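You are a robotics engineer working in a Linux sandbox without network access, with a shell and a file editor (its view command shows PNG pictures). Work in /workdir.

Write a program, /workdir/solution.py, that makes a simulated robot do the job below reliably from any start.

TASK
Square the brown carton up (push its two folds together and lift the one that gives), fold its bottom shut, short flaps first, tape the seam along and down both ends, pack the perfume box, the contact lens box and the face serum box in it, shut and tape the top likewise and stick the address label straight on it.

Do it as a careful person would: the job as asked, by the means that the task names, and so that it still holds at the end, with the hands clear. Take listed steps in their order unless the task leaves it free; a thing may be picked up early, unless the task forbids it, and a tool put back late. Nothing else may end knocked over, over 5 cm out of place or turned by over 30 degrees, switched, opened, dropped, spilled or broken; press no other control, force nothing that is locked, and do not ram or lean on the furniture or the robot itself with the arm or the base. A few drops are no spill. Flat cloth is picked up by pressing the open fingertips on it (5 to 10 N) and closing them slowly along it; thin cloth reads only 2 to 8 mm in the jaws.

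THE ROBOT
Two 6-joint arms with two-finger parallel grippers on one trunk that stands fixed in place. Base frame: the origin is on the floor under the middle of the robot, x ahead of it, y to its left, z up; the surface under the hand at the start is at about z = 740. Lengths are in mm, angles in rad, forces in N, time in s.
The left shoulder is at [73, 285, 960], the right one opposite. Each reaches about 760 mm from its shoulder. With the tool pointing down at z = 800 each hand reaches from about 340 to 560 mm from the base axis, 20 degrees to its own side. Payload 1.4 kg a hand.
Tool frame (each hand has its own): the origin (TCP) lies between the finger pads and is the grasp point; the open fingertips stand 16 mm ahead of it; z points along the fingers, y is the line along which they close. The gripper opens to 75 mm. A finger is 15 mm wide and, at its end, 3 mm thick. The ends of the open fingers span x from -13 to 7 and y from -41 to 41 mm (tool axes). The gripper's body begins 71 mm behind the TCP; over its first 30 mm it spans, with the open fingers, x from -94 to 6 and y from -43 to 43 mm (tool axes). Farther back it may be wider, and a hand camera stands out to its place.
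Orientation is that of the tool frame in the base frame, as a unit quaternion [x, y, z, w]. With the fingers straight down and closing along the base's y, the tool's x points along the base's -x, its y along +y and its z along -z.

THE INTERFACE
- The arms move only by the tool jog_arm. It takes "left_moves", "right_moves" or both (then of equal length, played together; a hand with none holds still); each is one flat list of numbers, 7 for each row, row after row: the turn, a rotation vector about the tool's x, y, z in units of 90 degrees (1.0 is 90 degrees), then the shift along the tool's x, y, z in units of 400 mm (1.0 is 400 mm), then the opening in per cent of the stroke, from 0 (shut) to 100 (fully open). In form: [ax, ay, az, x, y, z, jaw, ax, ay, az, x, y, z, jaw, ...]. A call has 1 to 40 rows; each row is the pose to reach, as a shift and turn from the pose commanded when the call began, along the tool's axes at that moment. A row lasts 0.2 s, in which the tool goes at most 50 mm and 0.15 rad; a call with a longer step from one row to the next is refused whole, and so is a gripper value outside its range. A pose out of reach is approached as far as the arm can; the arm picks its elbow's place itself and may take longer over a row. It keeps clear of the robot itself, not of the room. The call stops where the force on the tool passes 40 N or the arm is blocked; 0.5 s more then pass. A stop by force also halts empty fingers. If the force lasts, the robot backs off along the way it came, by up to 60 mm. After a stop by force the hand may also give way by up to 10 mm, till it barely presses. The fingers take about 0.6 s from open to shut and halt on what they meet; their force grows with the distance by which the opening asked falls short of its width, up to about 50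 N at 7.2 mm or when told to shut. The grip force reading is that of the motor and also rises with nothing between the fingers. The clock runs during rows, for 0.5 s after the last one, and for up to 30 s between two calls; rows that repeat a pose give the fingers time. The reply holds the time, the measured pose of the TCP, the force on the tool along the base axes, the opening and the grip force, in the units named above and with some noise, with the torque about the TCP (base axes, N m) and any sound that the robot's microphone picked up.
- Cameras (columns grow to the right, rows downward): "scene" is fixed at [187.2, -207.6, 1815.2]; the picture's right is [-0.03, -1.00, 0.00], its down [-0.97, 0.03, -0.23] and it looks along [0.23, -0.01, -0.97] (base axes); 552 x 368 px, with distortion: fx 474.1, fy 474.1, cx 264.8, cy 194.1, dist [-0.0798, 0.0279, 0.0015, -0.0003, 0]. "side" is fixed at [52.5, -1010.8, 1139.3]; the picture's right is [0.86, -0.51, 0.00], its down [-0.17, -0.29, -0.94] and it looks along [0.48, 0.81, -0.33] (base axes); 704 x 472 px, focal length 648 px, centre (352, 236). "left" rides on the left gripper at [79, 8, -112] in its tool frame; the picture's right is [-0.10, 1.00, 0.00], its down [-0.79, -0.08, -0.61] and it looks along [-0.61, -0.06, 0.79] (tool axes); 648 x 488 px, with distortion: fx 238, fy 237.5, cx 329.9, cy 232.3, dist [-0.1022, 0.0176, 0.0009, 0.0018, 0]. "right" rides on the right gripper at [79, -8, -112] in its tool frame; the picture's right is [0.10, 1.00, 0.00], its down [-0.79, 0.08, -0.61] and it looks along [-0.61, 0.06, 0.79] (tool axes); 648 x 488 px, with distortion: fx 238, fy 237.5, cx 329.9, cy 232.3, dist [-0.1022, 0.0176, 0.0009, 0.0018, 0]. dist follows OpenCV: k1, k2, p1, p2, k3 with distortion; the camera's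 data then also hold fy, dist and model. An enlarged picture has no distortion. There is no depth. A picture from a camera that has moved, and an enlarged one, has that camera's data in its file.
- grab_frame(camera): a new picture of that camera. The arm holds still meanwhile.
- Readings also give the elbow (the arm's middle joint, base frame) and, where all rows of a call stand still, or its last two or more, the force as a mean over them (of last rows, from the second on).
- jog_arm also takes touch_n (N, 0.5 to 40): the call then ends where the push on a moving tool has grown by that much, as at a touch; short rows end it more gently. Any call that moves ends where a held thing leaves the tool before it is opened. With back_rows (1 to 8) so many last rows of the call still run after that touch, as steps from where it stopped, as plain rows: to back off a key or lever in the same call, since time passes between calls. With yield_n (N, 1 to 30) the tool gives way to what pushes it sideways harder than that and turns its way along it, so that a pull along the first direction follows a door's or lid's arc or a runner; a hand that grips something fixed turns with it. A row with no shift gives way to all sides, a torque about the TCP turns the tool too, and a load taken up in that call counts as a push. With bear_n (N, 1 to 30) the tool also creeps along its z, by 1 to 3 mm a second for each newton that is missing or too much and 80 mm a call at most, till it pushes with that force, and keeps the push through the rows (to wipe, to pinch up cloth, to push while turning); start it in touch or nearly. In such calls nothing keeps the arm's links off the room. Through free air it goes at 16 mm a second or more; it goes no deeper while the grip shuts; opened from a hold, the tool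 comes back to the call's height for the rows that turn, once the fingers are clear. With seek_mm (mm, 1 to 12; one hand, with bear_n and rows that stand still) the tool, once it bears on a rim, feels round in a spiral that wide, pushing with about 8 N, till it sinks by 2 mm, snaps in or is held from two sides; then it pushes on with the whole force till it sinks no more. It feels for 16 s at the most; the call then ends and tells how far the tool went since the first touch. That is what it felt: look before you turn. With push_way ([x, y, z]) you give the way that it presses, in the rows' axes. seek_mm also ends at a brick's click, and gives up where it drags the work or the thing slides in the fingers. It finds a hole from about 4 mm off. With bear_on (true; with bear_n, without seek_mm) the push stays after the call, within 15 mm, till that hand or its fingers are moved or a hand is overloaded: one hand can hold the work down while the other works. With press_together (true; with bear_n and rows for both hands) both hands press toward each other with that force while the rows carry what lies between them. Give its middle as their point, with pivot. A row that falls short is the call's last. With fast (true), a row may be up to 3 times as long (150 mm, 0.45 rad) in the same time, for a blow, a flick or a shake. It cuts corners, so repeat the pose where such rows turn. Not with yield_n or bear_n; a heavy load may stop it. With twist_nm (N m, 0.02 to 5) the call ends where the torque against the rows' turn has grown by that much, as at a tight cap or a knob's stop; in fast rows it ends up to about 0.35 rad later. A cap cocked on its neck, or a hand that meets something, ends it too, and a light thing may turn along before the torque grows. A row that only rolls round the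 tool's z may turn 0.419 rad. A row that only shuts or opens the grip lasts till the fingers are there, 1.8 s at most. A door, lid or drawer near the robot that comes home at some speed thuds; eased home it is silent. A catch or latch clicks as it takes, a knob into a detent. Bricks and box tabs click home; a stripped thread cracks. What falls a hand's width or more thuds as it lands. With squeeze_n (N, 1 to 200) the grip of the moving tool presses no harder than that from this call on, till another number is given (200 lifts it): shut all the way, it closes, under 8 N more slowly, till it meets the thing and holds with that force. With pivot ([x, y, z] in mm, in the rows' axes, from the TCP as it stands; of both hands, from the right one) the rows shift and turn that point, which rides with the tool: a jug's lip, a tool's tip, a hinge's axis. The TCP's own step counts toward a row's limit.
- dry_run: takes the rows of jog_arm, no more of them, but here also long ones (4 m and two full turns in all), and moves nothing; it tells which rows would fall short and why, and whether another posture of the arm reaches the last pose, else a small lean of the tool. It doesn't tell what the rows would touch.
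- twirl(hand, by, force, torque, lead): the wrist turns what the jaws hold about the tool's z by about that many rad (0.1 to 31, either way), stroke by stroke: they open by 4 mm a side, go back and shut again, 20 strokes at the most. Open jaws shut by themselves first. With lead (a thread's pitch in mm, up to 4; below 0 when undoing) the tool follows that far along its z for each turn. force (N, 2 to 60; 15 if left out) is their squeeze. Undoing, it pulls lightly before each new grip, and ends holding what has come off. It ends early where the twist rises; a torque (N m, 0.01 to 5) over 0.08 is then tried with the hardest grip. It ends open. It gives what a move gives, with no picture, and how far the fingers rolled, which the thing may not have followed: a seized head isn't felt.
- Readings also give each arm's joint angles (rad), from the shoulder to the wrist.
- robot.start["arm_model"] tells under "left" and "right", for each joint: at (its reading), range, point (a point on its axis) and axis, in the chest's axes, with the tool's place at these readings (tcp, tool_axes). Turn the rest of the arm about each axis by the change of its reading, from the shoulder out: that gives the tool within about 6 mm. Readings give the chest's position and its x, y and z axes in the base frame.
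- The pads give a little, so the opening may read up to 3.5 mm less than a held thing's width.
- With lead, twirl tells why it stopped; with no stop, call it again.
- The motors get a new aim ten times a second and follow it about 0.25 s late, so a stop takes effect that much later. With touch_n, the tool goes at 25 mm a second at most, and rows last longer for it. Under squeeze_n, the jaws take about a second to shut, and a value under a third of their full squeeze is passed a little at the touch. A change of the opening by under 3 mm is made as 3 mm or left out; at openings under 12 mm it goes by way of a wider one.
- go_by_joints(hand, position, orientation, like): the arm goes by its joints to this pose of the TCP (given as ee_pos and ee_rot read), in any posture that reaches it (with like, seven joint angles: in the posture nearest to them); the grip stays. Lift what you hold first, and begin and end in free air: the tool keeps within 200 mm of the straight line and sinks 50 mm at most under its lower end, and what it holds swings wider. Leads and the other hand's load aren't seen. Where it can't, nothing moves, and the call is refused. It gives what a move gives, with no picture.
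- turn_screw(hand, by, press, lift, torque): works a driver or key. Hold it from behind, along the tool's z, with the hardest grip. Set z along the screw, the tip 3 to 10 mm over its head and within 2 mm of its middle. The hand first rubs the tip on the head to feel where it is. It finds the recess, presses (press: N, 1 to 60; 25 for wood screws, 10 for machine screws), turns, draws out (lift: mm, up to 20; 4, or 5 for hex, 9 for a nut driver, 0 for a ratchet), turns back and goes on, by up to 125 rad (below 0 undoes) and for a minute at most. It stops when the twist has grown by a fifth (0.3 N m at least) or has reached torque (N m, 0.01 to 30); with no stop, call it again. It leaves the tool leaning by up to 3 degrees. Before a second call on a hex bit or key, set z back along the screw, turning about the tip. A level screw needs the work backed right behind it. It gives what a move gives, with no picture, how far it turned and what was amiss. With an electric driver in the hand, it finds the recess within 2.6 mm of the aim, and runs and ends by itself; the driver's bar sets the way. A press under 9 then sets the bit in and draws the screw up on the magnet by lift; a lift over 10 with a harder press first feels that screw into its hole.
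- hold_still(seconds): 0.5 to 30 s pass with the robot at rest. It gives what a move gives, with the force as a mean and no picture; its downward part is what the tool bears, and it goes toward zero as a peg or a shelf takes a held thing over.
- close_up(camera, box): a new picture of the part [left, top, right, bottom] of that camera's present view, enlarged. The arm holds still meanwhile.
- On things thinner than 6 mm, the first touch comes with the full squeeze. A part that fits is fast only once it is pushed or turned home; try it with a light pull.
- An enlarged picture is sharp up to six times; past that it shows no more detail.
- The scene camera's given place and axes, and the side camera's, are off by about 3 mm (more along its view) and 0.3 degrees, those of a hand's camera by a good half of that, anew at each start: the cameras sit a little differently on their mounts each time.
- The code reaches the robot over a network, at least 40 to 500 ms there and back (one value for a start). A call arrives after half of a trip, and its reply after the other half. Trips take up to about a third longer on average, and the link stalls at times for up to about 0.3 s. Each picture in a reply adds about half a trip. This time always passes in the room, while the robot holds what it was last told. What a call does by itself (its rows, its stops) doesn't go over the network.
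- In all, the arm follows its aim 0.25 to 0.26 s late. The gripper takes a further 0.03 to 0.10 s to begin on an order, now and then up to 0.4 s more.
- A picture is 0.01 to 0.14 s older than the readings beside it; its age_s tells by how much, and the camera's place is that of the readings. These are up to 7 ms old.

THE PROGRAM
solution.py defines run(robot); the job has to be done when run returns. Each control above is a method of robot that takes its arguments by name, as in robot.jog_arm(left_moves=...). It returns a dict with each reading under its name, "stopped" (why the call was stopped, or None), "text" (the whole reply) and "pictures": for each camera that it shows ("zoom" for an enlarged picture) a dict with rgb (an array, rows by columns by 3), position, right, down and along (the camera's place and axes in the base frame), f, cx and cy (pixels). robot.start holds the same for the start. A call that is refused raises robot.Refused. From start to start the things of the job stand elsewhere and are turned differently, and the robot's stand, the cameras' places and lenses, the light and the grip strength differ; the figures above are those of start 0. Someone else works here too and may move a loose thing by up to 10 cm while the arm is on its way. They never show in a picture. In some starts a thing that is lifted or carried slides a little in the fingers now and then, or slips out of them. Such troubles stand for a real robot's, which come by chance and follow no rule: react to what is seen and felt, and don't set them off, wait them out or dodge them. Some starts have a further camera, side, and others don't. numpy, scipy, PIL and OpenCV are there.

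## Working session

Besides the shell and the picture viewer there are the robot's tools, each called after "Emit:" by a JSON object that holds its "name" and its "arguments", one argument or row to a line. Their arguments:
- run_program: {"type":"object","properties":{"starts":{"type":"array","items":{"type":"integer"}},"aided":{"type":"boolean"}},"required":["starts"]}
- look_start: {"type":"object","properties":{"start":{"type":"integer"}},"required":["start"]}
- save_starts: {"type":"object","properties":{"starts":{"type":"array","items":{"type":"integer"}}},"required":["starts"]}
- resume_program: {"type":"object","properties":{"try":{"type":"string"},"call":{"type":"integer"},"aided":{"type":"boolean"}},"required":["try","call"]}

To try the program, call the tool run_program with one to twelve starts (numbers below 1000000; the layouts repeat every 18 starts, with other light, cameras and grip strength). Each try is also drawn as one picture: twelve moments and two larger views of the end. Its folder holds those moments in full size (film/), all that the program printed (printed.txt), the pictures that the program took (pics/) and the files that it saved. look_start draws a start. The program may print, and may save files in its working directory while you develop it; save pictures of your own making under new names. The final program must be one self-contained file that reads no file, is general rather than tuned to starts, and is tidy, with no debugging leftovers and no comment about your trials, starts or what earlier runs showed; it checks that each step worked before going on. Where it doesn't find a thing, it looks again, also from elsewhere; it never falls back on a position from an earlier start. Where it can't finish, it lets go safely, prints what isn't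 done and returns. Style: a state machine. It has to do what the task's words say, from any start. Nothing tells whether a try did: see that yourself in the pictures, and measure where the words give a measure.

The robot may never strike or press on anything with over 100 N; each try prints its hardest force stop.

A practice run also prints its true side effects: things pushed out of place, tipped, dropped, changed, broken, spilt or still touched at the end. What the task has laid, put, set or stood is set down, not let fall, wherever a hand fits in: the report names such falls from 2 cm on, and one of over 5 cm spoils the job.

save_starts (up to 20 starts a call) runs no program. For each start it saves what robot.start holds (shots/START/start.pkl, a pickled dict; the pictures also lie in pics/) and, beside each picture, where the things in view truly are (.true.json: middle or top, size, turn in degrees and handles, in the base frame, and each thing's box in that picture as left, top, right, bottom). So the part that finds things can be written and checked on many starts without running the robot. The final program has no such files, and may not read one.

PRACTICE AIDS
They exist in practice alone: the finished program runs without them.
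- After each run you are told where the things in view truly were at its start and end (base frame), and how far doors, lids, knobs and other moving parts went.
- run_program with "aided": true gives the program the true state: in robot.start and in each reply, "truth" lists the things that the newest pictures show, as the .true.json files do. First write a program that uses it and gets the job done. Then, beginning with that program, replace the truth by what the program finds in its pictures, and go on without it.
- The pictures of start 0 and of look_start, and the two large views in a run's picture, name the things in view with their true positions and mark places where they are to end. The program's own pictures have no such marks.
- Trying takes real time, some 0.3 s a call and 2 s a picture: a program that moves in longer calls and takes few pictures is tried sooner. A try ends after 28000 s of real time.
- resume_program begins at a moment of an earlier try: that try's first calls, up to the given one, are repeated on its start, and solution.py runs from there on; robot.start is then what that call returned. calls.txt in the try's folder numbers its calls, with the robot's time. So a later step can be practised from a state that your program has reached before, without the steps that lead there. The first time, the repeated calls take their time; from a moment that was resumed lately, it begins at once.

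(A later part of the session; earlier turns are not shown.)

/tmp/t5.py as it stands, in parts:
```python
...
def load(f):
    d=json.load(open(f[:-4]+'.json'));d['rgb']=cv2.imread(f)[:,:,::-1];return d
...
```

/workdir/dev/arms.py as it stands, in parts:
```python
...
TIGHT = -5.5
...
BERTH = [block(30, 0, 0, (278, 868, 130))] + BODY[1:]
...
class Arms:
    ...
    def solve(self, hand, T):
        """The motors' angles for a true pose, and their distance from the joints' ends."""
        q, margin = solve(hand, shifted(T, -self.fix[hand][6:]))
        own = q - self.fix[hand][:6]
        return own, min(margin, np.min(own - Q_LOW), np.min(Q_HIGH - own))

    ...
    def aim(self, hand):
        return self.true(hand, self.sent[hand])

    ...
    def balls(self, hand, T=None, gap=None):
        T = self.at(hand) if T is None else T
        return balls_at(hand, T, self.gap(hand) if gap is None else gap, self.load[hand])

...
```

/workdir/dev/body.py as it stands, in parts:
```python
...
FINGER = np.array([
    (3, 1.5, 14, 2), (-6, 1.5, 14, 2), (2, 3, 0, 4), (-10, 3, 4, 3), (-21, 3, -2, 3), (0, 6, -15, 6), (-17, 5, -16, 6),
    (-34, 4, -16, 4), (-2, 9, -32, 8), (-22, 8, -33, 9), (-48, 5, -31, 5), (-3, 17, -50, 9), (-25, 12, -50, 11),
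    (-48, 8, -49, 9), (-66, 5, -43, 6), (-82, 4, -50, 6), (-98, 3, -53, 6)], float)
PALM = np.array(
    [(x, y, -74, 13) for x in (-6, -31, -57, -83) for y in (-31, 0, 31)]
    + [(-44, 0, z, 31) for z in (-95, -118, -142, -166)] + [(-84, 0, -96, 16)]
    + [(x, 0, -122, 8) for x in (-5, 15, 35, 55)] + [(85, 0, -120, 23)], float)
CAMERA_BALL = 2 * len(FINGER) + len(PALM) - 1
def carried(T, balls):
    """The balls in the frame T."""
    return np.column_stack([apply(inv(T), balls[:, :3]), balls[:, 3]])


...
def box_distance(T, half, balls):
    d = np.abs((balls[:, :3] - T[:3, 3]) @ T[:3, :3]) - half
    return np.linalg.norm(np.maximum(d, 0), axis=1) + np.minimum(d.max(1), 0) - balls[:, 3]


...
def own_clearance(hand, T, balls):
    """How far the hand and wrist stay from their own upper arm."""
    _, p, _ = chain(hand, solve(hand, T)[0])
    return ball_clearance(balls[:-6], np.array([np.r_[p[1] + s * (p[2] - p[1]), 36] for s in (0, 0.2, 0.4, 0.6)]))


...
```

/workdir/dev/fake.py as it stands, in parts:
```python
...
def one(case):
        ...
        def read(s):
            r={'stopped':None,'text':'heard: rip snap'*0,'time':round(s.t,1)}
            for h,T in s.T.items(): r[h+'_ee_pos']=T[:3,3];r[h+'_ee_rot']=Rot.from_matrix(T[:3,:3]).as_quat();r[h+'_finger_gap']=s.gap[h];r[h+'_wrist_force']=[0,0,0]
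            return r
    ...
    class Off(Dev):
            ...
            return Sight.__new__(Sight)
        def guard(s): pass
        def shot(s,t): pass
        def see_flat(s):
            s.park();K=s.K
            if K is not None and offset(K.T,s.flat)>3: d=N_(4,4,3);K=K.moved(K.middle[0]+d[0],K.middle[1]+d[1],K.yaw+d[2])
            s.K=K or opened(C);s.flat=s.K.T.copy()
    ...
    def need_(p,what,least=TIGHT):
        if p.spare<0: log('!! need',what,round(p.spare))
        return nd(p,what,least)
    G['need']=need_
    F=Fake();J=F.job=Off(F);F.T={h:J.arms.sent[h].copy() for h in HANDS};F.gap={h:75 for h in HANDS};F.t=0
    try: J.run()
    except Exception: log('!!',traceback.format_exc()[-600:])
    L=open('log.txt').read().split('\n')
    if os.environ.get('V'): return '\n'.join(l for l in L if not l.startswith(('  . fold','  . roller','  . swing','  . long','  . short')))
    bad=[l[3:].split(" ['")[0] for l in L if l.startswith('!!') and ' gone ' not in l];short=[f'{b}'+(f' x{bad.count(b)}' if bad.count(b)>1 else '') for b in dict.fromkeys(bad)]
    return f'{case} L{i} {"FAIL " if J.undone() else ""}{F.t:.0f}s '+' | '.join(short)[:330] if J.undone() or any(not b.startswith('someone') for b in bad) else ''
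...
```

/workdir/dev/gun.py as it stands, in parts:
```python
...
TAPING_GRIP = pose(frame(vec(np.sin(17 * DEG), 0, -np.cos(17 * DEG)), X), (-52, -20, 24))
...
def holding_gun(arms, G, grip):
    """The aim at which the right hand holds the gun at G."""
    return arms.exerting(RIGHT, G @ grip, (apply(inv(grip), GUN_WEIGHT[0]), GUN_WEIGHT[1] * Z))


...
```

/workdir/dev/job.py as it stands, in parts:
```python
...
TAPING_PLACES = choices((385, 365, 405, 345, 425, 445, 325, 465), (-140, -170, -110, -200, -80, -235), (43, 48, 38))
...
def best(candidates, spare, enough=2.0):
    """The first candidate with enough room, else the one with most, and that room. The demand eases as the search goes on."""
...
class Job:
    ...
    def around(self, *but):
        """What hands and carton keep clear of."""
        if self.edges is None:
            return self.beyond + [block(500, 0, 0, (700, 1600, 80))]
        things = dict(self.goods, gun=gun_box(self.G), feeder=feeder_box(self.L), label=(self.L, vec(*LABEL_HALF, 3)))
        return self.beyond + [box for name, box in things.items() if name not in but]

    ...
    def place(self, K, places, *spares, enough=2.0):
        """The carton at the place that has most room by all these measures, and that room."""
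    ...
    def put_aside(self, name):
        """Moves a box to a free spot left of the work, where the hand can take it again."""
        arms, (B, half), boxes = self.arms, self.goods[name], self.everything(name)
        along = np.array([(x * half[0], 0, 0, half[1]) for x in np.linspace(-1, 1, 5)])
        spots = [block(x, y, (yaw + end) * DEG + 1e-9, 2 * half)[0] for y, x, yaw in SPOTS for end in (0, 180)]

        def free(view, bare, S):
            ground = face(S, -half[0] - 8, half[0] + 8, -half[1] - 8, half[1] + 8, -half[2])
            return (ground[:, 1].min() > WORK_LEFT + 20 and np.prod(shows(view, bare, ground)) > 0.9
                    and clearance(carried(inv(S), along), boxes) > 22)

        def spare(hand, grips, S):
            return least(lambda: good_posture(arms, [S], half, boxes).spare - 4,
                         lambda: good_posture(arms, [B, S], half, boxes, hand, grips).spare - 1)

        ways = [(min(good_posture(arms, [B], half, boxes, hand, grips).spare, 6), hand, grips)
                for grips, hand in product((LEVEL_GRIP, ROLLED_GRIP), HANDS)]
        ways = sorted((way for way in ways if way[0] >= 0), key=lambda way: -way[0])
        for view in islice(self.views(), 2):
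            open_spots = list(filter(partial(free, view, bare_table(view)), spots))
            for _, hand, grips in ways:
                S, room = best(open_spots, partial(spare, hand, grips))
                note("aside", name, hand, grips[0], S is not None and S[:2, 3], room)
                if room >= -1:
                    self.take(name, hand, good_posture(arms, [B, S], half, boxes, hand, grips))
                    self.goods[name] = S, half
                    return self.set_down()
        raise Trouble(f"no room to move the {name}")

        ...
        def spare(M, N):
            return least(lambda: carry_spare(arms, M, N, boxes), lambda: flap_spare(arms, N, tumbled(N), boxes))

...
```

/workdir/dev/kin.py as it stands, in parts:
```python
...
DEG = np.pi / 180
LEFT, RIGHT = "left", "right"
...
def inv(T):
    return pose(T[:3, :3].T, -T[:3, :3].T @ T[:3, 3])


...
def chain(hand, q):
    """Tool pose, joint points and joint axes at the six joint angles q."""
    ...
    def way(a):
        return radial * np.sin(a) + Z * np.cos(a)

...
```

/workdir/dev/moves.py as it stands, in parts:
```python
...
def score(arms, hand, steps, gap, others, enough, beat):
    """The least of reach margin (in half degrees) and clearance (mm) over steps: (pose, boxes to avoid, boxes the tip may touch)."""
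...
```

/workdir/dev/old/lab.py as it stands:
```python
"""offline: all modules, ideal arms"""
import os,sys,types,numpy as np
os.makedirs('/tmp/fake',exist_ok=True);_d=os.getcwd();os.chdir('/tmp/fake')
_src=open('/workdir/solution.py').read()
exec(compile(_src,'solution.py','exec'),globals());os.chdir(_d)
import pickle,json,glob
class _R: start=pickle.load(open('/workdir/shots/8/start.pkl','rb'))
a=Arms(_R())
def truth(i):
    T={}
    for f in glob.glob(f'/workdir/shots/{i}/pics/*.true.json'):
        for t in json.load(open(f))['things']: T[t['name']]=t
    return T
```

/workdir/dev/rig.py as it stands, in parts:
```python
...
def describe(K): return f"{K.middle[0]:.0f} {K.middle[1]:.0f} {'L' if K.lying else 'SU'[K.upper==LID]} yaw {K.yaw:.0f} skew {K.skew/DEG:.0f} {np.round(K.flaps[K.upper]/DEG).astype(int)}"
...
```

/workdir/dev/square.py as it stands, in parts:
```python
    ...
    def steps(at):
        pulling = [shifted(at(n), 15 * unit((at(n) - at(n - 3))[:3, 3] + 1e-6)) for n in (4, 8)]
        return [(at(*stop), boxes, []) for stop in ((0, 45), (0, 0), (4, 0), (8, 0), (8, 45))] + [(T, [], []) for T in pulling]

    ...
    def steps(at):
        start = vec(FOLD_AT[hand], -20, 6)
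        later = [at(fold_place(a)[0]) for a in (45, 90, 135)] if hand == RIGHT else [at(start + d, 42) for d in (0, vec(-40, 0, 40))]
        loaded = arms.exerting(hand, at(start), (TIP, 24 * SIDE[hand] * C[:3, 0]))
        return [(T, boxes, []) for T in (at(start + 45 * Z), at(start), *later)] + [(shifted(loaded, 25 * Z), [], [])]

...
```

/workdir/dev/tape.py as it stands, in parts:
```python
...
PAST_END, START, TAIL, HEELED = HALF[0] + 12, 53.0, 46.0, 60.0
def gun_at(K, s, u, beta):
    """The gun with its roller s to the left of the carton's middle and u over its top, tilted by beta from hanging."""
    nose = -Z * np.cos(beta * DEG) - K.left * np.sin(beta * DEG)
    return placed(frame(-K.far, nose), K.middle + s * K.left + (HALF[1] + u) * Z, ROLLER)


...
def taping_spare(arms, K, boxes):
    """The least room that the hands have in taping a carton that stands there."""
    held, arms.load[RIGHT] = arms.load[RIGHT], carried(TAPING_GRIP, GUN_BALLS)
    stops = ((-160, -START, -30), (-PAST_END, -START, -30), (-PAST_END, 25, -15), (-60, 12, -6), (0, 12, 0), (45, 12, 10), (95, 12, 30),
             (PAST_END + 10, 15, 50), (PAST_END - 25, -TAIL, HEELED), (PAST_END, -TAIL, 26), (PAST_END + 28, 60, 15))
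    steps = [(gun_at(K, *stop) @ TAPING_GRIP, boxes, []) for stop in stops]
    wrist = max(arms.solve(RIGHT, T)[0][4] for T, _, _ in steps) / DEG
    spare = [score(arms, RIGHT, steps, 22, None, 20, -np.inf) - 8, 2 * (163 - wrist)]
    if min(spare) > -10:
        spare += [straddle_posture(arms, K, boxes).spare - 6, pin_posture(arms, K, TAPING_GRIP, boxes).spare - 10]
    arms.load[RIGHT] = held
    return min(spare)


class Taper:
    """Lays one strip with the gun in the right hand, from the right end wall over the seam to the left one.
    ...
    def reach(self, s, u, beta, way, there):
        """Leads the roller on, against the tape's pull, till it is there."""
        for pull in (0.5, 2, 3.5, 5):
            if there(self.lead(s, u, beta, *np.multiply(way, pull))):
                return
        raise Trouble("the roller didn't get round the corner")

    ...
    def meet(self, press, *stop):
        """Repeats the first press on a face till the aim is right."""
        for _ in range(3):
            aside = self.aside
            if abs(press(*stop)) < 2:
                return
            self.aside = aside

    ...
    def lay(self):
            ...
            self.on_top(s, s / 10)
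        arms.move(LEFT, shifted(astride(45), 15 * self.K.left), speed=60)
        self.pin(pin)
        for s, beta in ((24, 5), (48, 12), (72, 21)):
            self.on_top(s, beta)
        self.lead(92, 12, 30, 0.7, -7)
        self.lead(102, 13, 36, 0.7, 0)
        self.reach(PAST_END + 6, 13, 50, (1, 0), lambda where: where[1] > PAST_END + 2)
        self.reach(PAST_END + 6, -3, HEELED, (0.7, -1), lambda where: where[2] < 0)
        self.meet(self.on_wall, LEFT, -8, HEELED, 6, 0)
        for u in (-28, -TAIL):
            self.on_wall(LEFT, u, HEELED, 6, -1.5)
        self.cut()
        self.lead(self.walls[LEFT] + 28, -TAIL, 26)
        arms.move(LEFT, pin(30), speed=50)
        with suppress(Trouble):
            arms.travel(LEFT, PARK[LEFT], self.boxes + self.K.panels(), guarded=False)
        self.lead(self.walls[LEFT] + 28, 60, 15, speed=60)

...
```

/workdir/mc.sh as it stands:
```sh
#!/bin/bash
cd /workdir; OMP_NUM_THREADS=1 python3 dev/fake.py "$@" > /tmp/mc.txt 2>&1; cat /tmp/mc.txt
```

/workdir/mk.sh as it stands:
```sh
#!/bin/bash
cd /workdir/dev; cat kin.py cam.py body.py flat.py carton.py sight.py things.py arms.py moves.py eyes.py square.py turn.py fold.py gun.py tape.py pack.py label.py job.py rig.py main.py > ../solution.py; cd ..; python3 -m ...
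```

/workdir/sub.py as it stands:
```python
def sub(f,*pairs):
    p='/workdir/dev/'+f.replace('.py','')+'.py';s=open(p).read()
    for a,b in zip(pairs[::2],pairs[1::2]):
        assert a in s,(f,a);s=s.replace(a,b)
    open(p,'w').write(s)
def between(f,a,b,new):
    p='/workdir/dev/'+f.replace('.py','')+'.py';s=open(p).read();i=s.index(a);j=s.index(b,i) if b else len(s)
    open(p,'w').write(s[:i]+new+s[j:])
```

```bash
cd /workdir && for s in 3009 3010 3017; do echo == $s; tac runs/095_start$s/log.txt | awk -v k=$([ $s = 3017 ] && echo 1 || echo 2) '/\. tape /{n++} n==k' | tac | grep -B22 -A3 '\.snap' | tail -24 | cut -c1-100| sed 's/  \. roller//' | tr '\n' '|' | sed 's/  */ /g'; echo; done; cat > /tmp/t.py <<'E'
import cv2,glob,numpy as np
ims=[]
for s in (3007,3009,3010,3012,3017,3018,3021,3023):
    fs=sorted(glob.glob(f'/workdir/runs/095_start{s}/v*_tail.png'))
    for f in fs:
        im=cv2.imread(f)[130:330,200:460];im=(255*(im/255.)**.7).astype(np.uint8);cv2.putText(im,f'{s} {f[-12:-9]}',(3,15),0,.5,(0,255,255),1);ims.append(cv2.resize(im,(195,150),interpolation=cv2.INTER_AREA))
ims+=[ims[0]*0]*(-len(ims)%6)
cv2.imwrite('/tmp/a.png',np.vstack([np.hstack(ims[i:i+6]) for i in range(0,len(ims),6)]))
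E
python3 /tmp/t.py
```

```text
== 3009
 [ 0 12 0 1 -7] [-0.1 1. 12.3] -1 -2| . pin [ 0.2 -0.3 3.8] [ 0.2 1.9 -2.2] [ 1.2 1.6 -12.6]| .rip| [24 12 5 1 -7] [ 0.5 26. 12.4] 0 -2| .rip| [48 12 12 1 -7] [ 2.4 48.7 13.4] 0 -3| .rip, rip| [72 12 21 1 -7] [ 1.1 73.8 13.1] 1 -3| .rip| [92 12 30 1 -7] [-1.5 91.5 12.6] 3 -3| [102 13 36 1 0] [ -1.3 102.3 15.1] 3 -2| [127 13 50 0 0] [ -0.3 130.3 9.7] 3 -2| TEXT[826] right hand out of reach, approached as far as the arm can: row 8 (row 8: the arm would | [127 -3 60 0 0] [ 1.7 131.3 -3.3] 3 -3| [121 -8 60 -6 0] [ -5.9 119.2 -6.1] 3 -1| [119 -28 60 -6 -2] [ -4. 119.6 -26.8] 3 1| [120 -46 60 -6 -2] [ -2.6 120. -44.2] 3 2| .snap, rip| [120 -46 48 -4 -2] [ -0.3 119. -42.9] 3 2| [148 -46 26] [ 3.6 149.1 -40.3] 3 1| .snap| [148 60 15] [ 2.5 143.1 65.6] 3 0|check_tape n=841 t=1714 cpu=130| . seen 378 -140 U yaw 47 skew 90 [90 90 90 90] 0.93|
== 3010
 [72 12 21 1 -7] [ 0.6 70.8 12.9] 1 -3| .rip| [92 12 30 1 -7] [-4.3 88.4 12.2] 2 -1| [102 13 36 1 0] [ 1.1 107.1 11.7] 2 -2| [127 13 50 0 0] [ 0.3 131.4 9.4] 2 -1| TEXT[866] right hand out of reach, approached as far as the arm can: row 8 (row 8: the arm would | [127 -3 60 0 0] [ 1.8 131.4 -4.5] 2 -2| [121 -8 60 -6 0] [ -9.8 105.8 8.5] 2 1| [106 -8 60 -6 0] [-7.5 89. 13.5] 2 1| [105 -28 60 -6 -2] [-20.3 63. 13.8] 2 3| [105 -46 60 -6 -2] [-22.3 52.7 13.9] 2 6| [105 -46 48 -4 -2] [-23.4 38.7 11.7] 2 8| [105 -46 40 -4 -2] [-18. 24.7 10.3] 2 10| [108 -46 32 -4 -2] [-11.6 16.9 8.8] 2 13| .snap, rip| [111 -46 24 -4 -2] [-1.7 12.7 8.2] 2 11| .rip| [133 -46 26] [14.1 56.1 8.8] 2 9| .rip| [133 60 15] [ 9.2 133.4 55.9] 2 7|check_tape n=889 t=1857 cpu=119| .snap| . seen 367 -147 U yaw 40 skew 90 [90 90 90 90] 0.94| . tape 1.0 0.0 1.0|
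== 3017
 . pin [0.2 0.1 3.3] [-1.3 1.7 -1.7] [ 2. 1.9 -12.7]| .rip, rip| [24 12 5 1 -7] [ 2.2 26.7 12.4] 3 0| .rip| [48 12 12 1 -7] [-1.7 51.1 11.6] 4 0| .rip| [72 12 21 1 -7] [-1.7 70.8 12.1] 3 0| .rip| [92 12 30 1 -7] [ 0. 89.9 12.3] 3 1| .rip| [102 13 36 1 0] [ 0.4 104.4 13.5] 3 0| [127 13 50 0 0] [ 0.8 132. 10.3] 3 0| TEXT[842] right hand out of reach, approached as far as the arm can: row 8 (row 8: the arm would | [127 -3 60 0 0] [ 4.3 131.6 -1.3] 3 0| [121 -8 60 -6 0] [ -1.4 118.6 0.8] 3 0| .rip| [119 -28 60 -6 -2] [ -0.5 120.9 -27.4] 3 1| .rip| [121 -46 60 -6 -2] [ -2.1 121.1 -43.9] 3 1| [121 -46 48 -4 -2] [ -4.9 120.1 -43.6] 3 2| .snap| [121 -46 40 -4 -2] [ -0.7 121.6 -42.8] 3 2| [149 -46 26] [ 2.4 149.3 -40. ] 3 2| [149 60 15] [ -1.7 144.2 64.1] 3 1|
```

View /tmp/a.png

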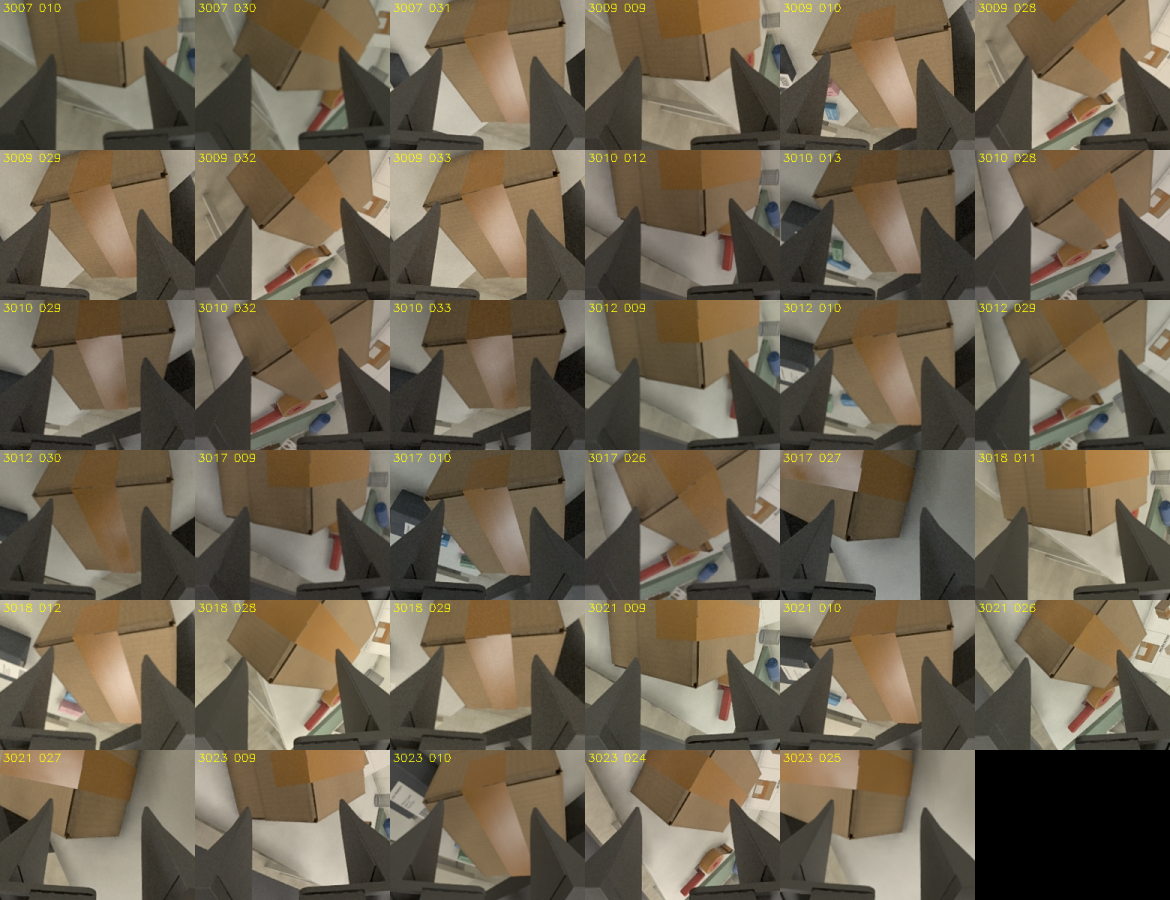

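```bash
cd /workdir; cat /tmp/mc.txt; echo ---; cat /tmp/bash_jobs.1000/0f9e2be2721c/stderr | tail -3; pgrep -af fake.py; free -m | head -2; grep -c 'self.brought' dev/job.py solution.py; ls -dt /tmp/fake[0-9]* | head -3; grep -h 'out of reach' runs/095_*/log.txt | sed 's/TEXT\[[0-9]*\]//; s/row [0-9]*/row/g; s/[0-9]\+/N/g' | sort | uniq -c | sort -rn | head -5 | cut -c1-260; for s in 3007 3009 3010 3012 3017 3018 3021 3023; do echo $s $(grep -A1 'out of reach' runs/095_start$s/log.txt | grep roller | cut -c11-34 | tr -s ' '); done
```

```text
36 L0 1327s someone gun [ 390.8 -645.5] | need take the carton by a flap -1
41 L5 1206s someone perfume box [423.9 346.5] | need carry the carton -2 | need fold a long flap -1
42 L6 FAIL 96s someone contact lens box [469.5  84.7] | clear_table no room to move the contact lens box x5 | clear_table I didn't manage to move the contact lens box aside
59 L5 FAIL 1089s someone face serum box [362.  200.7] | need fold a long flap -2 | .py", line 91, in one
60 L6 FAIL 1025s .py", line 91, in one
Exception ignored in: <_io.BufferedWriter name='find_flat_0.ck'>
Traceback (most recent call last):
  File "solution.py", line 3196, in ck
    if not s.label_held: pickle.dump(dict(a=cut(s.arms),e=cut(s.eyes),j=cut(s),n=s.robot.n,state=name),open(f'{name}_{s.robot.n}.ck','wb'))
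OSError: [Errno 28] No space left on device
multiprocessing.pool.RemoteTraceback: 
"""
Traceback (most recent call last):
  File "/workdir/dev/fake.py", line 91, in one
    try: J.run()
         ~~~~~^^
  File "solution.py", line 3201, in run
    if s.robot.n!=n: s.ck(name);log(f'{name} n={s.robot.n} t={s.robot.t:.0f} cpu={time.process_time():.0f}')
                     ~~~~^^^^^^
  File "solution.py", line 3196, in ck
    if not s.label_held: pickle.dump(dict(a=cut(s.arms),e=cut(s.eyes),j=cut(s),n=s.robot.n,state=name),open(f'{name}_{s.robot.n}.ck','wb'))
                         ~~~~~~~~~~~^^^^^^^^^^^^^^^^^^^^^^^^^^^^^^^^^^^^^^^^^^^^^^^^^^^^^^^^^^^^^^^^^^^^^^^^^^^^^^^^^^^^^^^^^^^^^^^^^^^^^^^
OSError: [Errno 28] No space left on device

During handling of the above exception, another exception occurred:

Traceback (most recent call last):
  File "/workdir/dev/fake.py", line 92, in one
    except Exception: log('!!',traceback.format_exc()[-600:])
                      ~~~^^^^^^^^^^^^^^^^^^^^^^^^^^^^^^^^^^^^
  File "solution.py", line 3158, in log
    def log(*a): print(*a,file=_log,flush=True)
                 ~~~~~^^^^^^^^^^^^^^^^^^^^^^^^^
  File "/workdir/dev/fake.py", line 84, in <lambda>
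    G['pick'],G['grasp_gun']=pick_,grasp_;G['print']=lambda *a,**k:k and print(*a,**k)
                                                                         ~~~~~^^^^^^^^
OSError: [Errno 28] No space left on device
"""

The above exception was the direct cause of the following exception:

Traceback (most recent call last):
  File "/workdir/dev/fake.py", line 98, in <module>
    for r in p.imap(one,[int(x) for x in sys.argv[1:]] or range(18)): r and print(r,flush=True)
             ~~~~~~^^^^^^^^^^^^^^^^^^^^^^^^^^^^^^^^^^^^^^^^^^^^^^^^^
OSError: [Errno 28] No space left on device
---
               total        used        free      shared  buff/cache   available
Mem:            3984         404        1365          13        2501        3579
dev/job.py:3
solution.py:3
/tmp/fake61
/tmp/fake59
/tmp/fake60
      6     right hand out of reach, approached as far as the arm can: row (row: the arm would meet the robot's body; short by N.N mm and N.N rad)
3007
3009 [127 -3 60 0 0] [ [127 -3 60 0 0] [
3010 [127 -3 60 0 0] [
3012
3017 [127 -3 60 0 0] [ [127 -3 60 0 0] [
3018
3021
3023
```

```bash
df -h /tmp /workdir; du -shc /tmp/fake* 2>/dev/null | tail -1; du -sh /tmp/* 2>/dev/null | grep -v fake | sort -h | tail -4; ls -la /tmp/fake41 | head -5; du -sh /workdir/runs /workdir/pics /workdir/shots
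```

```text
Filesystem      Size  Used Avail Use% Mounted on
/dev/vda        252G   81G  638M 100% /
/dev/vda        252G   81G  638M 100% /
45G	total
1.5M	/tmp/a.png
2.6M	/tmp/m1.png
2.9M	/tmp/m0.png
2.9M	/tmp/m2.png
total 821528
drwxr-xr-x  2 agent agent     4096 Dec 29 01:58 .
drwxrwxrwt 68 root  root      4096 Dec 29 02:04 ..
-rw-r--r--  1 agent agent 32350830 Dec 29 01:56 calibrate_2.ck
-rw-r--r--  1 agent agent 32355222 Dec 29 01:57 check_tape_278.ck
35G	/workdir/runs
4.0K	/workdir/pics
89M	/workdir/shots
```

```bash
cd /workdir && rm -rf /tmp/fake[0-9]* && find runs -name '*.ck' \( -path 'runs/0[0-8]*' -o -path 'runs/09[0-4]*' \) -delete && cat > /tmp/e.py <<'E'
from sub import *
sub('fake',"        def guard(s): pass\n","""        def guard(s): pass
        def ck(s,name):
            cut=lambda o:{k:v for k,v in o.__dict__.items() if k not in('robot','arms','eyes','guard')}
            if not s.label_held: pickle.dump(dict(a={**cut(s.arms),'reading':{k:v for k,v in s.arms.reading.items() if k!='pictures'}},j=cut(s)),open(f'{name}_{s.robot.n}.ck','wb'))
""")
E
PYTHONPATH=. python3 /tmp/e.py; df -h /tmp | tail -1; (OMP_NUM_THREADS=1 setsid nohup python3 dev/fake.py 42 $(seq 59 107) > /tmp/mc.txt 2>&1 &) ; sleep 45; du -sh /tmp/fake42; cat /tmp/fake42/log.txt | cut -c1-150 | head -24; for s in 3009 3010 3017 3007 3012 3018 3021 3023; do grep -B0 'seen.*yaw [345][0-9] .*\[\(4\|5\|3\)[0-9] ' runs/095_start$s/log.txt | tail -1; done;  grep -h 'out of reach' runs/095_*/log.txt | cut -c100-200
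```

```text
/dev/vda        252G   16G   66G  20% /
  . seen 381 -142 U yaw 47 skew 90 [43 87 44 87] 0.95
  . seen 364 -140 U yaw 39 skew 90 [56 90 65 90] 0.94
  . seen 362 -142 U yaw 38 skew 90 [44 87 44 87] 0.93
  . seen 424 -138 U yaw 42 skew 90 [44 87 43 87] 0.93
  . seen 364 -143 U yaw 38 skew 90 [43 87 42 87] 0.97
  . seen 403 -141 U yaw 39 skew 90 [43 87 43 87] 0.94
  . seen 362 -141 U yaw 37 skew 90 [43 87 43 87] 0.96
  . seen 382 -198 U yaw 41 skew 90 [43 87 43 87] 0.94
 meet the robot's body; short by 7.0 mm and 0.017 rad)
ld meet the robot's body; short by 4.0 mm and 0.017 rad)
 meet the robot's body; short by 5.0 mm and 0.017 rad)
 meet the robot's body; short by 3.0 mm and 0.017 rad)
 meet the robot's body; short by 7.0 mm and 0.017 rad)
 meet the robot's body; short by 6.0 mm and 0.017 rad)du: cannot access '/tmp/fake42': No such file or directory
cat: /tmp/fake42/log.txt: No such file or directory
```

```bash
cd /workdir; cat /tmp/mc.txt; pgrep -af fake.py; ls /tmp | head -30; cat > /tmp/t.py <<'E'
exec(open('dev/lab.py').read())
def cks(s,st): return sorted(glob.glob(f'runs/095_start{s}/{st}_*.ck'),key=lambda f:int(f[:-3].split('_')[-1]))
for s in (3009,3010,3017,3012,3018,3021,3023,3007):
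  for f in cks(s,'check_tape')[:2]:
    J=ck(f);arms,K=J.arms,J.K
    if J.grip is None: continue
    tp=Taper(arms,None,K,J.grip,[]);out=[]
    for stop in ((127,13,50,.5,0),(127,-3,60,.35,-.5),(121,-8,60,-6,0),(121,-46,60,-6,-1.5)):
        T=tp.aim(*stop);b=arms.balls(RIGHT,T,22);read = carried(T @ inv(chain(RIGHT, arms.solve(RIGHT, T)[0])[0]), b);read[CAMERA_BALL, 3] -= 9
        n=2*len(FINGER)+len(PALM);idx=np.r_[0:n,len(b)-10:len(b)]
        D=np.array([box_distance(*x,read[idx]) for x in BERTH]);i,j=np.unravel_index(D.argmin(),D.shape)
        out.append(f'{D.min():.0f}(b{i},{j}) own{own_clearance(RIGHT,T,b[idx]):.0f}')
    print(s,describe(K)[:22],out,np.round(arms.solve(RIGHT,T)[0]/DEG))
E
python3 /tmp/t.py
```

```text
bash: line 84: setsid: command not found
a.png
b.png
bash_jobs.1000
bash_tool_93f401a8-772e-4558-b4ad-08962576d110
d1.py
dev_before_ctx
dry.py
e.py
e2.py
exp_keep.py
fake
fake_all.txt
fit.py
fit2.py
fit3.py
g.py
g2.py
gb.pkl
k.py
k1.py
k2.py
keep.py
l.py
lay.py
m.py
m0.png
m1.png
m2.png
main_dev.py
mc.txt
3009 381 -142 S yaw 42 skew ['19(b3,57) own161', '-4(b3,57) own154', '1(b3,57) own150', '1(b3,57) own141'] [ 96.   5. 137. -31. 160. -44.]
3009 381 -142 U yaw 47 skew ['9(b3,57) own122', '-17(b3,57) own120', '-11(b3,57) own114', '-11(b3,57) own108'] [ 99.  17. 149. -56. 159. -45.]
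3010 363 -138 S yaw 38 skew ['17(b3,59) own174', '-3(b3,59) own169', '2(b3,59) own164', '2(b3,59) own156'] [ 95.  12. 127. -24. 164. -42.]
3010 361 -141 U yaw 38 skew ['11(b3,59) own162', '-7(b3,59) own163', '-2(b3,59) own159', '-2(b3,59) own154'] [ 95.  24. 127. -28. 167. -34.]
3017 363 -142 S yaw 39 skew ['10(b3,57) own171', '-10(b3,59) own165', '-4(b3,59) own159', '-4(b3,59) own151'] [ 96.  10. 129. -24. 165. -43.]
3017 362 -142 U yaw 38 skew ['10(b3,57) own149', '-10(b3,59) own150', '-5(b3,59) own146', '-4(b3,59) own142'] [ 96.  23. 135. -44. 165. -44.]
3012 364 -142 S yaw 40 skew ['32(b3,57) own164', '13(b3,59) own158', '17(b3,59) own154', '17(b3,59) own145'] [ 93.  10. 132. -26. 160. -52.]
3012 364 -143 U yaw 38 skew ['35(b3,59) own146', '17(b3,59) own147', '22(b3,59) own144', '22(b3,59) own140'] [ 91.  25. 134. -43. 162. -51.]
3018 406 -170 S yaw 40 skew ['52(b3,57) own153', '29(b3,57) own145', '35(b3,57) own141', '35(b3,57) own129'] [ 89.   4. 140. -36. 156. -51.]
3018 403 -141 U yaw 39 skew ['43(b3,59) own146', '22(b3,59) own146', '27(b3,59) own142', '27(b3,59) own139'] [ 90.  24. 136. -51. 158. -49.]
3021 363 -142 S yaw 39 skew ['17(b3,57) own168', '-2(b3,59) own162', '3(b3,59) own158', '3(b3,59) own149'] [ 95.  10. 130. -25. 163. -44.]
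3021 362 -141 U yaw 37 skew ['21(b3,59) own153', '3(b3,59) own155', '8(b3,59) own151', '8(b3,59) own147'] [ 94.  25. 132. -39. 165. -41.]
3023 383 -138 S yaw 43 skew ['14(b3,57) own160', '-8(b3,57) own153', '-3(b3,57) own148', '-3(b3,57) own140'] [ 97.   6. 136. -30. 161. -44.]
3023 382 -198 U yaw 41 skew ['14(b3,57) own119', '-12(b3,57) own115', '-6(b3,57) own108', '-6(b3,57) own100'] [ 98.  11. 150. -43. 164. -38.]
3007 424 -138 S yaw 42 skew ['73(b3,59) own161', '50(b3,59) own153', '56(b3,59) own150', '55(b3,59) own141'] [ 84.   8. 135. -35. 152. -49.]
3007 424 -138 U yaw 42 skew ['72(b3,59) own141', '49(b3,59) own140', '55(b3,59) own136', '19(b0,55) own131'] [ 84.  23. 139. -54. 152. -49.]
```

```bash
cd /workdir && cat > /tmp/e.py <<'E'
from sub import *
sub('tape','''    wrist = max(arms.solve(RIGHT, T)[0][4] for T, _, _ in steps) / DEG
''','''    wrist = max(arms.solve(RIGHT, T)[0][4] for T, _, _ in steps) / DEG
    steps.append((holding_gun(arms, gun_at(K, PAST_END + 2, -6, HEELED), TAPING_GRIP), [], []))
''','''        self.reach(PAST_END + 6, -3, HEELED, (0.7, -1), lambda where: where[2] < 0)
        self.meet(self.on_wall, LEFT, -8, HEELED, 6, 0)
''','''        self.reach(PAST_END + 6, -7, HEELED, (0.7, -1), lambda where: where[2] < -3)
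        self.meet(self.on_wall, LEFT, -11, HEELED, 6, -1)
''')
E
PYTHONPATH=. python3 /tmp/e.py; ./mk.sh; cat > /tmp/t.py <<'E'
exec(open('dev/lab.py').read())
def cks(s,st): return sorted(glob.glob(f'runs/095_start{s}/{st}_*.ck'),key=lambda f:int(f[:-3].split('_')[-1]))
for s in (3009,3010,3017,3012,3018,3021,3023,3007,3015,3019):
  out=[]
  for f in [cks(s,'check_tape')[i] for i in (0,-1)]:
    J=ck(f);arms,K=J.arms,J.K;K.flaps[K.upper][::2]=45*DEG;arms.load[RIGHT]=None
    N,room=J.place(K,TAPING_PLACES,lambda N: taping_spare(arms, N, J.around("gun")));out.append(f'{describe(N)[:18]} {room:.0f}')
  print(s,out)
E
OMP_NUM_THREADS=1 python3 /tmp/t.py; ./mc.sh 42; cut -c1-150 /tmp/fake42/log.txt | head -14; du -sh /tmp/fake42
```

```text
3009 ['405 -140 S yaw 43  5', '405 -140 U yaw 43  2']
3010 ['365 -170 S yaw 38  -6', '385 -235 U yaw 38  -4']
3017 ['385 -140 S yaw 38  -10', '385 -235 U yaw 38  -4']
3012 ['365 -140 S yaw 38  5', '365 -140 U yaw 38  5']
3018 ['405 -170 S yaw 38  -1', '405 -140 U yaw 38  5']
3021 ['365 -170 S yaw 38  -4', '365 -170 U yaw 38  -3']
3023 ['405 -140 S yaw 43  5', '405 -140 U yaw 43  1']
3007 ['425 -140 S yaw 43  5', '425 -140 U yaw 43  4']
3015 ['385 -140 S yaw 38  -10', '385 -140 S yaw 38  -10']
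3019 ['365 -140 S yaw 38  -2', '365 -140 S yaw 38  -2']
42 L6 FAIL 96s someone contact lens box [469.5  84.7] | clear_table no room to move the contact lens box x5 | clear_table I didn't manage to move the contact lens box aside
find_flat n=0 t=0 cpu=0
calibrate n=2 t=7 cpu=1
  . aside contact lens box left [10  0  1  0] [330. 215.] 4
!! someone contact lens box [469.5  84.7]
!! clear_table gone ['put_aside', 'take', 'pick_'] 2
  . TROUBLE clear_table gone
clear_table n=4 t=9 cpu=1
!! clear_table no room to move the contact lens box ['put_aside'] 7
  . TROUBLE clear_table no room to move the contact lens box
clear_table n=9 t=26 cpu=2
!! clear_table no room to move the contact lens box ['put_aside'] 12
  . TROUBLE clear_table no room to move the contact lens box
clear_table n=14 t=43 cpu=3
!! clear_table no room to move the contact lens box ['put_aside'] 17
69M	/tmp/fake42
```

```bash
cd /workdir && cat > /tmp/e.py <<'E'
from sub import *
sub('tape','''    steps.append((holding_gun(arms, gun_at(K, PAST_END + 2, -6, HEELED), TAPING_GRIP), [], []))
''','''    heeled = [(holding_gun(arms, gun_at(K, PAST_END + 2, -6, HEELED), TAPING_GRIP), [], [])]
''','''    if min(spare) > -10:
''','''    if min(spare) > -10:
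        spare.append(max(score(arms, RIGHT, heeled, 22, None, 20, -np.inf) - 6, 0))
''')
sub('job','if way[0] >= 0), key','if way[0] >= TIGHT + 1), key','''            for _, hand, grips in ways:
                S, room = best(open_spots, partial(spare, hand, grips))
''','''            for at_box, hand, grips in ways:
                S, room = best(open_spots, partial(spare, hand, grips), min(2, at_box - 1))
''','''                if room >= -1:
                    self.take''','''                if room >= min(-1, at_box - 1.5):
                    self.take''')
sub('fake',"if k not in('robot','arms','eyes','guard')}","if k not in('robot','arms','eyes','guard','side')}")
E
PYTHONPATH=. python3 /tmp/e.py; ./mk.sh; ./mc.sh 42 $(seq 59 107)
```

```text
Still running in the background as job /tmp/bash_jobs.1000/c6df0eba0b42 (pid 7667).
```

```bash
cat /tmp/mc.txt; df -h /tmp | tail -1; cd /workdir; cat dev/label.py
```

```text
42 L6 FAIL 96s someone contact lens box [469.5  84.7] | clear_table no room to move the contact lens box x5 | clear_table I didn't manage to move the contact lens box aside
59 L5 1169s someone face serum box [362.  200.7] | need fold a long flap -2
66 L12 1231s need fold a long flap -2
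68 L14 1323s someone face serum box [306.5  71.6] | need fold a long flap 0
69 L15 1213s need fold a long flap -1
77 L5 1262s need fold a long flap -1
79 L7 1297s need fold a long flap 0
83 L11 1184s need fold a long flap -1
84 L12 1259s need fold a long flap -1
87 L15 FAIL 126s someone perfume box [456.6  72.8] | clear_table no room to move the perfume box x5 | clear_table I didn't manage to move the perfume box aside
88 L16 1199s someone perfume box [324.7  56.4] | need fold a long flap 0
89 L17 1313s someone gun [ 438.1 -632.5] | need carry the carton -3
97 L7 1226s need take the perfume box -4 | someone perfume box [297.5 137.4]
99 L9 1574s need take the carton by a flap 0 | someone face serum box [276.6 301.5]
/dev/vda        252G   16G   66G  20% /

# ---------------------------------------------------------------- the address label

BITE, DABS = 14.0, (40, 10, -18, -42)
# The pinch's way down, as (back, height), on which the drooping end touches first and then stays.
LAYING = ((-27, 90), (-27, 62), (-17, 48), (-9, 34), (-4, 20), (-2, 10), (-2, 5))
HANGING_LABEL = np.array([(x, 0, z, 22) for x in (-15, 15) for z in (35, 60, 85)], float)


def pinching_label(L, pitch, flip, back=0, up=0):
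    """The fingers over and under the label's end, pointing down by pitch."""
    R = frame(L[:3, 0] * np.cos(pitch * DEG) - Z * np.sin(pitch * DEG), flip * L[:3, 1])
    return placed(R, apply(L, (BITE - LABEL_HALF[0] - back, 0, up)))


def label_place(K, hand):
    """Where the label belongs: along the seam, on the near flap, its pinched end toward the hand."""
    return pose(frame(Z, -SIDE[hand] * K.left), K.middle - 36 * K.far + HALF[1] * Z)


def smoothing_posture(arms, L, hand, K, boxes, others, span):
    """Fingertips on the label; at(x, height)."""
    own = SIDE[hand] * K.left

    def at(option, x, up=0):
        lean, pitch, flip = option
        R = rot(K.left, -pitch * DEG) @ leaning(own, lean, flip * own)
        return placed(R, apply(L, (x, 0, up)), (5 if flip > 0 else -8, 0, 16))

    return choose(arms, hand, at, choices((35, 25, 45, 15), (0,), (1, -1)),
                  lambda at: [(at(x, up), boxes, []) for x in span for up in (30, 0)], 40, 12, others)


def label_posture(arms, L, K, hand, boxes):
    """The pinch that peels the label off its feeder and lays it on the carton; at(label, back, height)."""
    P = label_place(K, hand)

    def at(option, label, back=0, up=0):
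        return pinching_label(label, *option, back, up)

    def steps(at):
        return ([(at(L, *stop), boxes + K.panels(), [feeder_box(L)]) for stop in ((45, 0), (0, 0), (0, 120))]
                + [(at(P, *stop), boxes + [feeder_box(L)], K.panels()) for stop in (LAYING[0], LAYING[-1], (40, 10))])

    return choose(arms, hand, at, choices((30, 38, 22), (1, -1)), steps, 26, 6)


def labelling_spare(arms, L, K, hand, boxes):
    pinch, P = label_posture(arms, L, K, hand, boxes), label_place(K, hand)
    if pinch.spare < -10:
        return pinch.spare
    others = arms.balls(hand, pinch.at(P, *LAYING[-1]), 0)
    return min(pinch.spare - 1, smoothing_posture(arms, P, OTHER[hand], K, boxes + [feeder_box(L)], others, DABS[:2]).spare - 4,
               smoothing_posture(arms, P, OTHER[hand], K, boxes + [feeder_box(L)], None, DABS[2:]).spare - 4)


def peel(arms, eyes, hand, at, L, boxes, deeper):
    """Pinches the label's free end and lifts it off its feeder."""
    arms.grip(hand, 26, squeeze_n=200)
    arms.travel(hand, at(L, 45), boxes, keep=12)
    for back in (28, 12):
        arms.move(hand, at(L, back), speed=40)
        seen = guess_label(eyes.look("scene"))
        if seen is not None and apart(seen, L)[0] > 20:
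            raise Trouble("the label isn't where it was")
    arms.settle({hand: at(L, 12)})
    # The fingers bend the label's end up as they shut, so the hand goes with it.
    with suppress(Stopped):
        for step, opening in (((11 + deeper, 0, 0), 12), ((4, 0, 6), 0)):
            arms.shift(hand, L[:3, :3] @ step, speed=40)
            arms.grip(hand, opening)
            note("pinch", arms.miss(hand, at(L)), arms.force(hand), arms.gap(hand))
    arms.grip(hand, 0)
    arms.move(hand, at(L, 0, 45), speed=30)
    arms.move(hand, at(L, 0, 120), speed=60)
    view = eyes.look(hand)
    keep(view, "held"); note("feeder bare", shows(view, view.grey < 0.42, face(L, -10, 44, -22, 22, 0)))
    if shows(view, view.grey < 0.42, face(L, -10, 44, -22, 22, 0))[0] < 0.5 and arms.gap(hand) < 0.15:
        raise Trouble("the label has stayed on its feeder")
    arms.load[hand] = HANGING_LABEL


def lay_label(arms, hand, at, K, boxes):
    """Lays the pinched label down; the other hand presses it on, before and after the pinch lets go."""
    P, other, around = label_place(K, hand), OTHER[hand], boxes + K.panels()
    way = [at(P, *stop) for stop in LAYING]
    arms.travel(hand, way[0], around, keep=20)
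    arms.settle({hand: way[0]})
    arms.load[hand], trim = None, arms.aim(hand) @ inv(way[0])
    arms.move(hand, *[trim @ T for T in way[1:]], speed=30)

    def dab(on, x, stay=False):
        arms.move(other, on(x, 12), on(x, 1), speed=40)
        touch_down(arms, {other: on(x)}, 7)
        if not stay:
            arms.move(other, on(x, 1), on(x, 12), speed=40)

    on = need(smoothing_posture(arms, P, other, K, boxes, arms.balls(hand), DABS[:2]), "press the label on")
    arms.grip(other, 36)
    arms.travel(other, on(DABS[0], 30), around, keep=12, guarded=False)
    dab(on, DABS[0])
    dab(on, DABS[1], stay=True)
    arms.shift(hand, 4 * Z, jaws={hand: 16})
    arms.rest()
    arms.shift(hand, -40 * P[:3, 0], speed=30)
    arms.shift(hand, 50 * Z)
    arms.travel(hand, PARK[hand], around, guarded=False)
    arms.move(other, on(DABS[1], 1), on(DABS[1], 30), speed=40)
    on = need(smoothing_posture(arms, P, other, K, boxes, None, DABS[2:]), "press the label on")
    arms.travel(other, on(DABS[2], 30), around, keep=12, guarded=False)
    for x in DABS[2:]:
        dab(on, x)
    arms.move(other, on(DABS[-1], 40))


def label_slant(view, K, hand):
    """By how many degrees the label on the carton is askew, or None if the picture shows none there."""
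    (a, b), P = LABEL_HALF, label_place(K, hand)
    solid = cv2.morphologyEx(view.grey - view.tint(BROWN), cv2.MORPH_CLOSE, np.ones((7, 7), np.uint8))
    L, share = fit_label(view, P, solid, ((-a, -b), (a, -b), (a, b), (-a, b), (-a, -b)))
    note("label on", difference(P, L)[3:], share); keep(view, "label")
    return apart(P, L)[1] / DEG if share > 0.4 else None
```

```bash
cd /workdir && cat dev/things.py; grep -h 'left the tool\|missed\|has left\|slid in' runs/0[89]*/log.txt | grep '^!!' | sed 's/row [0-9]*//; s/ [0-9]*$//' | sort | uniq -c | sort -rn | cut -c1-170
```

```text
# ---------------------------------------------------------------- the table, the goods and the label in pictures

GOODS = {"face serum box": (GREEN, vec(92, 34, 34)), "contact lens box": (BLUE, vec(96, 44, 26)),
         "perfume box": (PINK, vec(88, 46, 36))}
# The label's frame: origin in its middle, x along it away from the end that overhangs its feeder, z up.
LABEL_HALF, LABEL_LEVEL, FEEDER = vec(50, 30), 815.0, (vec(33, 0, -37.5), vec(60, 59, 37.5))


def shows(view, mask, points):
    """The share of the points in view that lie in a mask, and the share that are in view."""
    px = view.project(points)
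    px = px[view.inside(px, 1)].round().astype(int)
    if view.hidden is not None:
        px = px[~view.hidden[px[:, 1], px[:, 0]]]
    return mask[px[:, 1], px[:, 0]].sum() / max(len(px), 1), len(px) / len(points)


def face(T, x0, x1, y0, y1, z):
    """Points on a rectangle of a thing."""
    return apply(T, [(x, y, z) for x in np.linspace(x0, x1, 12) for y in np.linspace(y0, y1, 7)])


def bare_table(view):
    return (np.linalg.norm(view.chroma, axis=2) < 0.09) & (view.grey > 0.74)


def table_edges(view):
    """The x of the table's front edge and the y of its left one, or of where it goes out of sight."""
    plan = Plan(view, TABLE, 4.0, (120, -700), (700, 560))
    bare = (plan.of(bare_table(view)) > 0.5) & plan.seen
    bare = cv2.morphologyEx(bare.astype(np.uint8), cv2.MORPH_OPEN, np.ones((4, 4), np.uint8))
    _, labels, stats, _ = cv2.connectedComponentsWithStats(bare)
    bare = stats[labels, 4] * (labels > 0) > 500
    fronts, lefts = bare.argmax(1)[bare.any(1)], len(bare) - bare[::-1].argmax(0)[bare.any(0)]
    return plan.origin[:2] + plan.step * vec(np.percentile(fronts, 25), np.percentile(lefts, 70))


def guess_good(view, name, floor=TABLE, low=(150, -480), high=(720, 520)):
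    """A box's pose and half sizes, roughly."""
    colour, size = GOODS[name]
    mask, (a, b) = view.mask(colour), size[:2] / 2
    parts = [(mask, oblong(-a, a, -b, b), 1.6), (mask, oblong(-a - 20, a + 20, -b - 20, b + 20), -1.2)]
    B, value = Plan(view, floor + size[2] * 0.7, 2.5, low, high).match(parts, np.arange(0, 180, 6) * DEG)
    whole = shows(view, mask, face(B, -a, a, -b, b, size[2]))[1] > 0.95
    return (pose(B[:3, :3], (*B[:2, 3], floor + size[2] / 2)), size / 2) if value > 0.3 and whole else None


def fit_good(view, name, box):
    """The box as it lies, on its broad side or on its narrow one, and the share of its outline that was found."""
    colour, size = GOODS[name]
    floor, fits = box[0][2, 3] - box[1][2], []
    for half, bonus in ((size / 2, 0.1), (size[[0, 2, 1]] / 2, 0)):
        B = pose(box[0][:3, :3], (*box[0][:2, 3], floor + half[2]))
        edges = box_edges(np.zeros(3), half, apply(inv(B), view.T[:3, 3]), 3.0)
        x, share, _ = fit_edges(view, edges, view.tint(colour), lambda x: inv(slid(B, x)) @ view.T, (1, 1, 0.02), (24, 12, 6, 4), 0.08)
        fits.append((share + bonus, (slid(B, x), half), share))
    return max(fits, key=lambda fit: fit[0])[1:]


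def coloured(view, colour, T, half):
    """The share of a box, as far as it is in view, that the picture shows in a hue; small print on it doesn't count."""
    mask = cv2.morphologyEx((view.tint(colour) > 0.35 * view.grey).astype(np.uint8), cv2.MORPH_CLOSE, np.ones((15, 15)))
    a, b, c = half - 3
    return shows(view, mask, np.vstack([face(T, -a, a, -b, b, z) for z in (-c, 0, c)]))[0]


def guess_label(view):
    """The label on its dark feeder, roughly."""
    dark, white = view.grey < 0.42, (view.grey > 0.6) & (np.linalg.norm(view.chroma, axis=2) < 0.15)
    parts = [(dark, oblong(-22, 88, 36, 54), 0.3), (dark, oblong(-22, 88, -54, -36), 0.3), (dark, oblong(56, 88, -54, 54), 0.3),
             (white, oblong(-46, 46, -26, 26), 0.5)]
    L, value = Plan(view, LABEL_LEVEL, 3.0, (300, -350), (780, 420)).match(parts, np.arange(-72, 73, 4) * DEG)
    return shifted(L, (LABEL_LEVEL - TABLE) * Z) if value > 1.1 else None


def fit_label(view, L, image, outline):
    """The label's pose from some of its outline, and the share of that which was found."""
    points, along = edge_points([(*corner, 0) for corner in outline], 2.5)
    x, share, _ = fit_edges(view, (points, along, np.cross(along, Z)), image, lambda x: inv(slid(L, x)) @ view.T,
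                            (1, 1, 0.02), (16, 8, 4), 0.15)
    return slid(L, x), share


def fit_fed_label(view, L):
    """As fit_label, from the edges that stand out against the feeder."""
    a, b = LABEL_HALF
    solid = cv2.morphologyEx(view.grey, cv2.MORPH_CLOSE, np.ones((7, 7), np.uint8))
    return fit_label(view, L, solid, ((-15, -b), (a, -b), (a, b), (-15, b)))


def feeder_box(L):
    return L @ pose(np.eye(3), FEEDER[0]), FEEDER[1]
      5 !! pack stopped in  (left hand): the held thing left the tool ['take', 'pick', 'move', 'follow', 'play']
      5 !! clear_table the fingers missed the perfume box ['put_aside', 'take', 'pick']
      4 !! check_tape stopped in  (right hand): the held thing left the tool ['return_gun', 'put_gun', 'travel', 'follow', 'play']
      3 !! pack stopped in  (left hand): the held thing left the tool ['put_aside', 'take', 'pick', 'move', 'follow', 'play']
      2 !! peel_label stopped in  (left hand): the held thing left the tool ['peel', 'grip', 'play']
      2 !! fold_longs the left hand was stopped on its way: stopped in  (left hand): the held thing left the tool; the commanded pose is now the measured one ['see', 'see
      1 !! tape the tape gun has slid in the fingers []
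      1 !! tape stopped in  (right hand): the held thing left the tool ['take_gun', 'move', 'follow', 'play']
      1 !! tape stopped in  (right hand): the held thing left the tool ['return_gun', 'put_gun', 'travel', 'follow', 'play']
      1 !! pack stopped in  (left hand): the held thing left the tool ['put_in', '__init__', 'travel', 'follow', 'play']
      1 !! fold_longs stopped in  (left hand): the held thing left the tool ['fold_long', 'press_through', 'follow', 'play']
      1 !! clear_table the fingers missed the contact lens box ['put_aside', 'take', 'pick']
      1 !! clear_table stopped in  (right hand): the held thing left the tool ['put_aside', 'take', 'pick', 'move', 'follow', 'play']
      1 !! clear_table stopped in  (left hand): the held thing left the tool ['put_aside', 'take', 'pick', 'move', 'follow', 'play']
```

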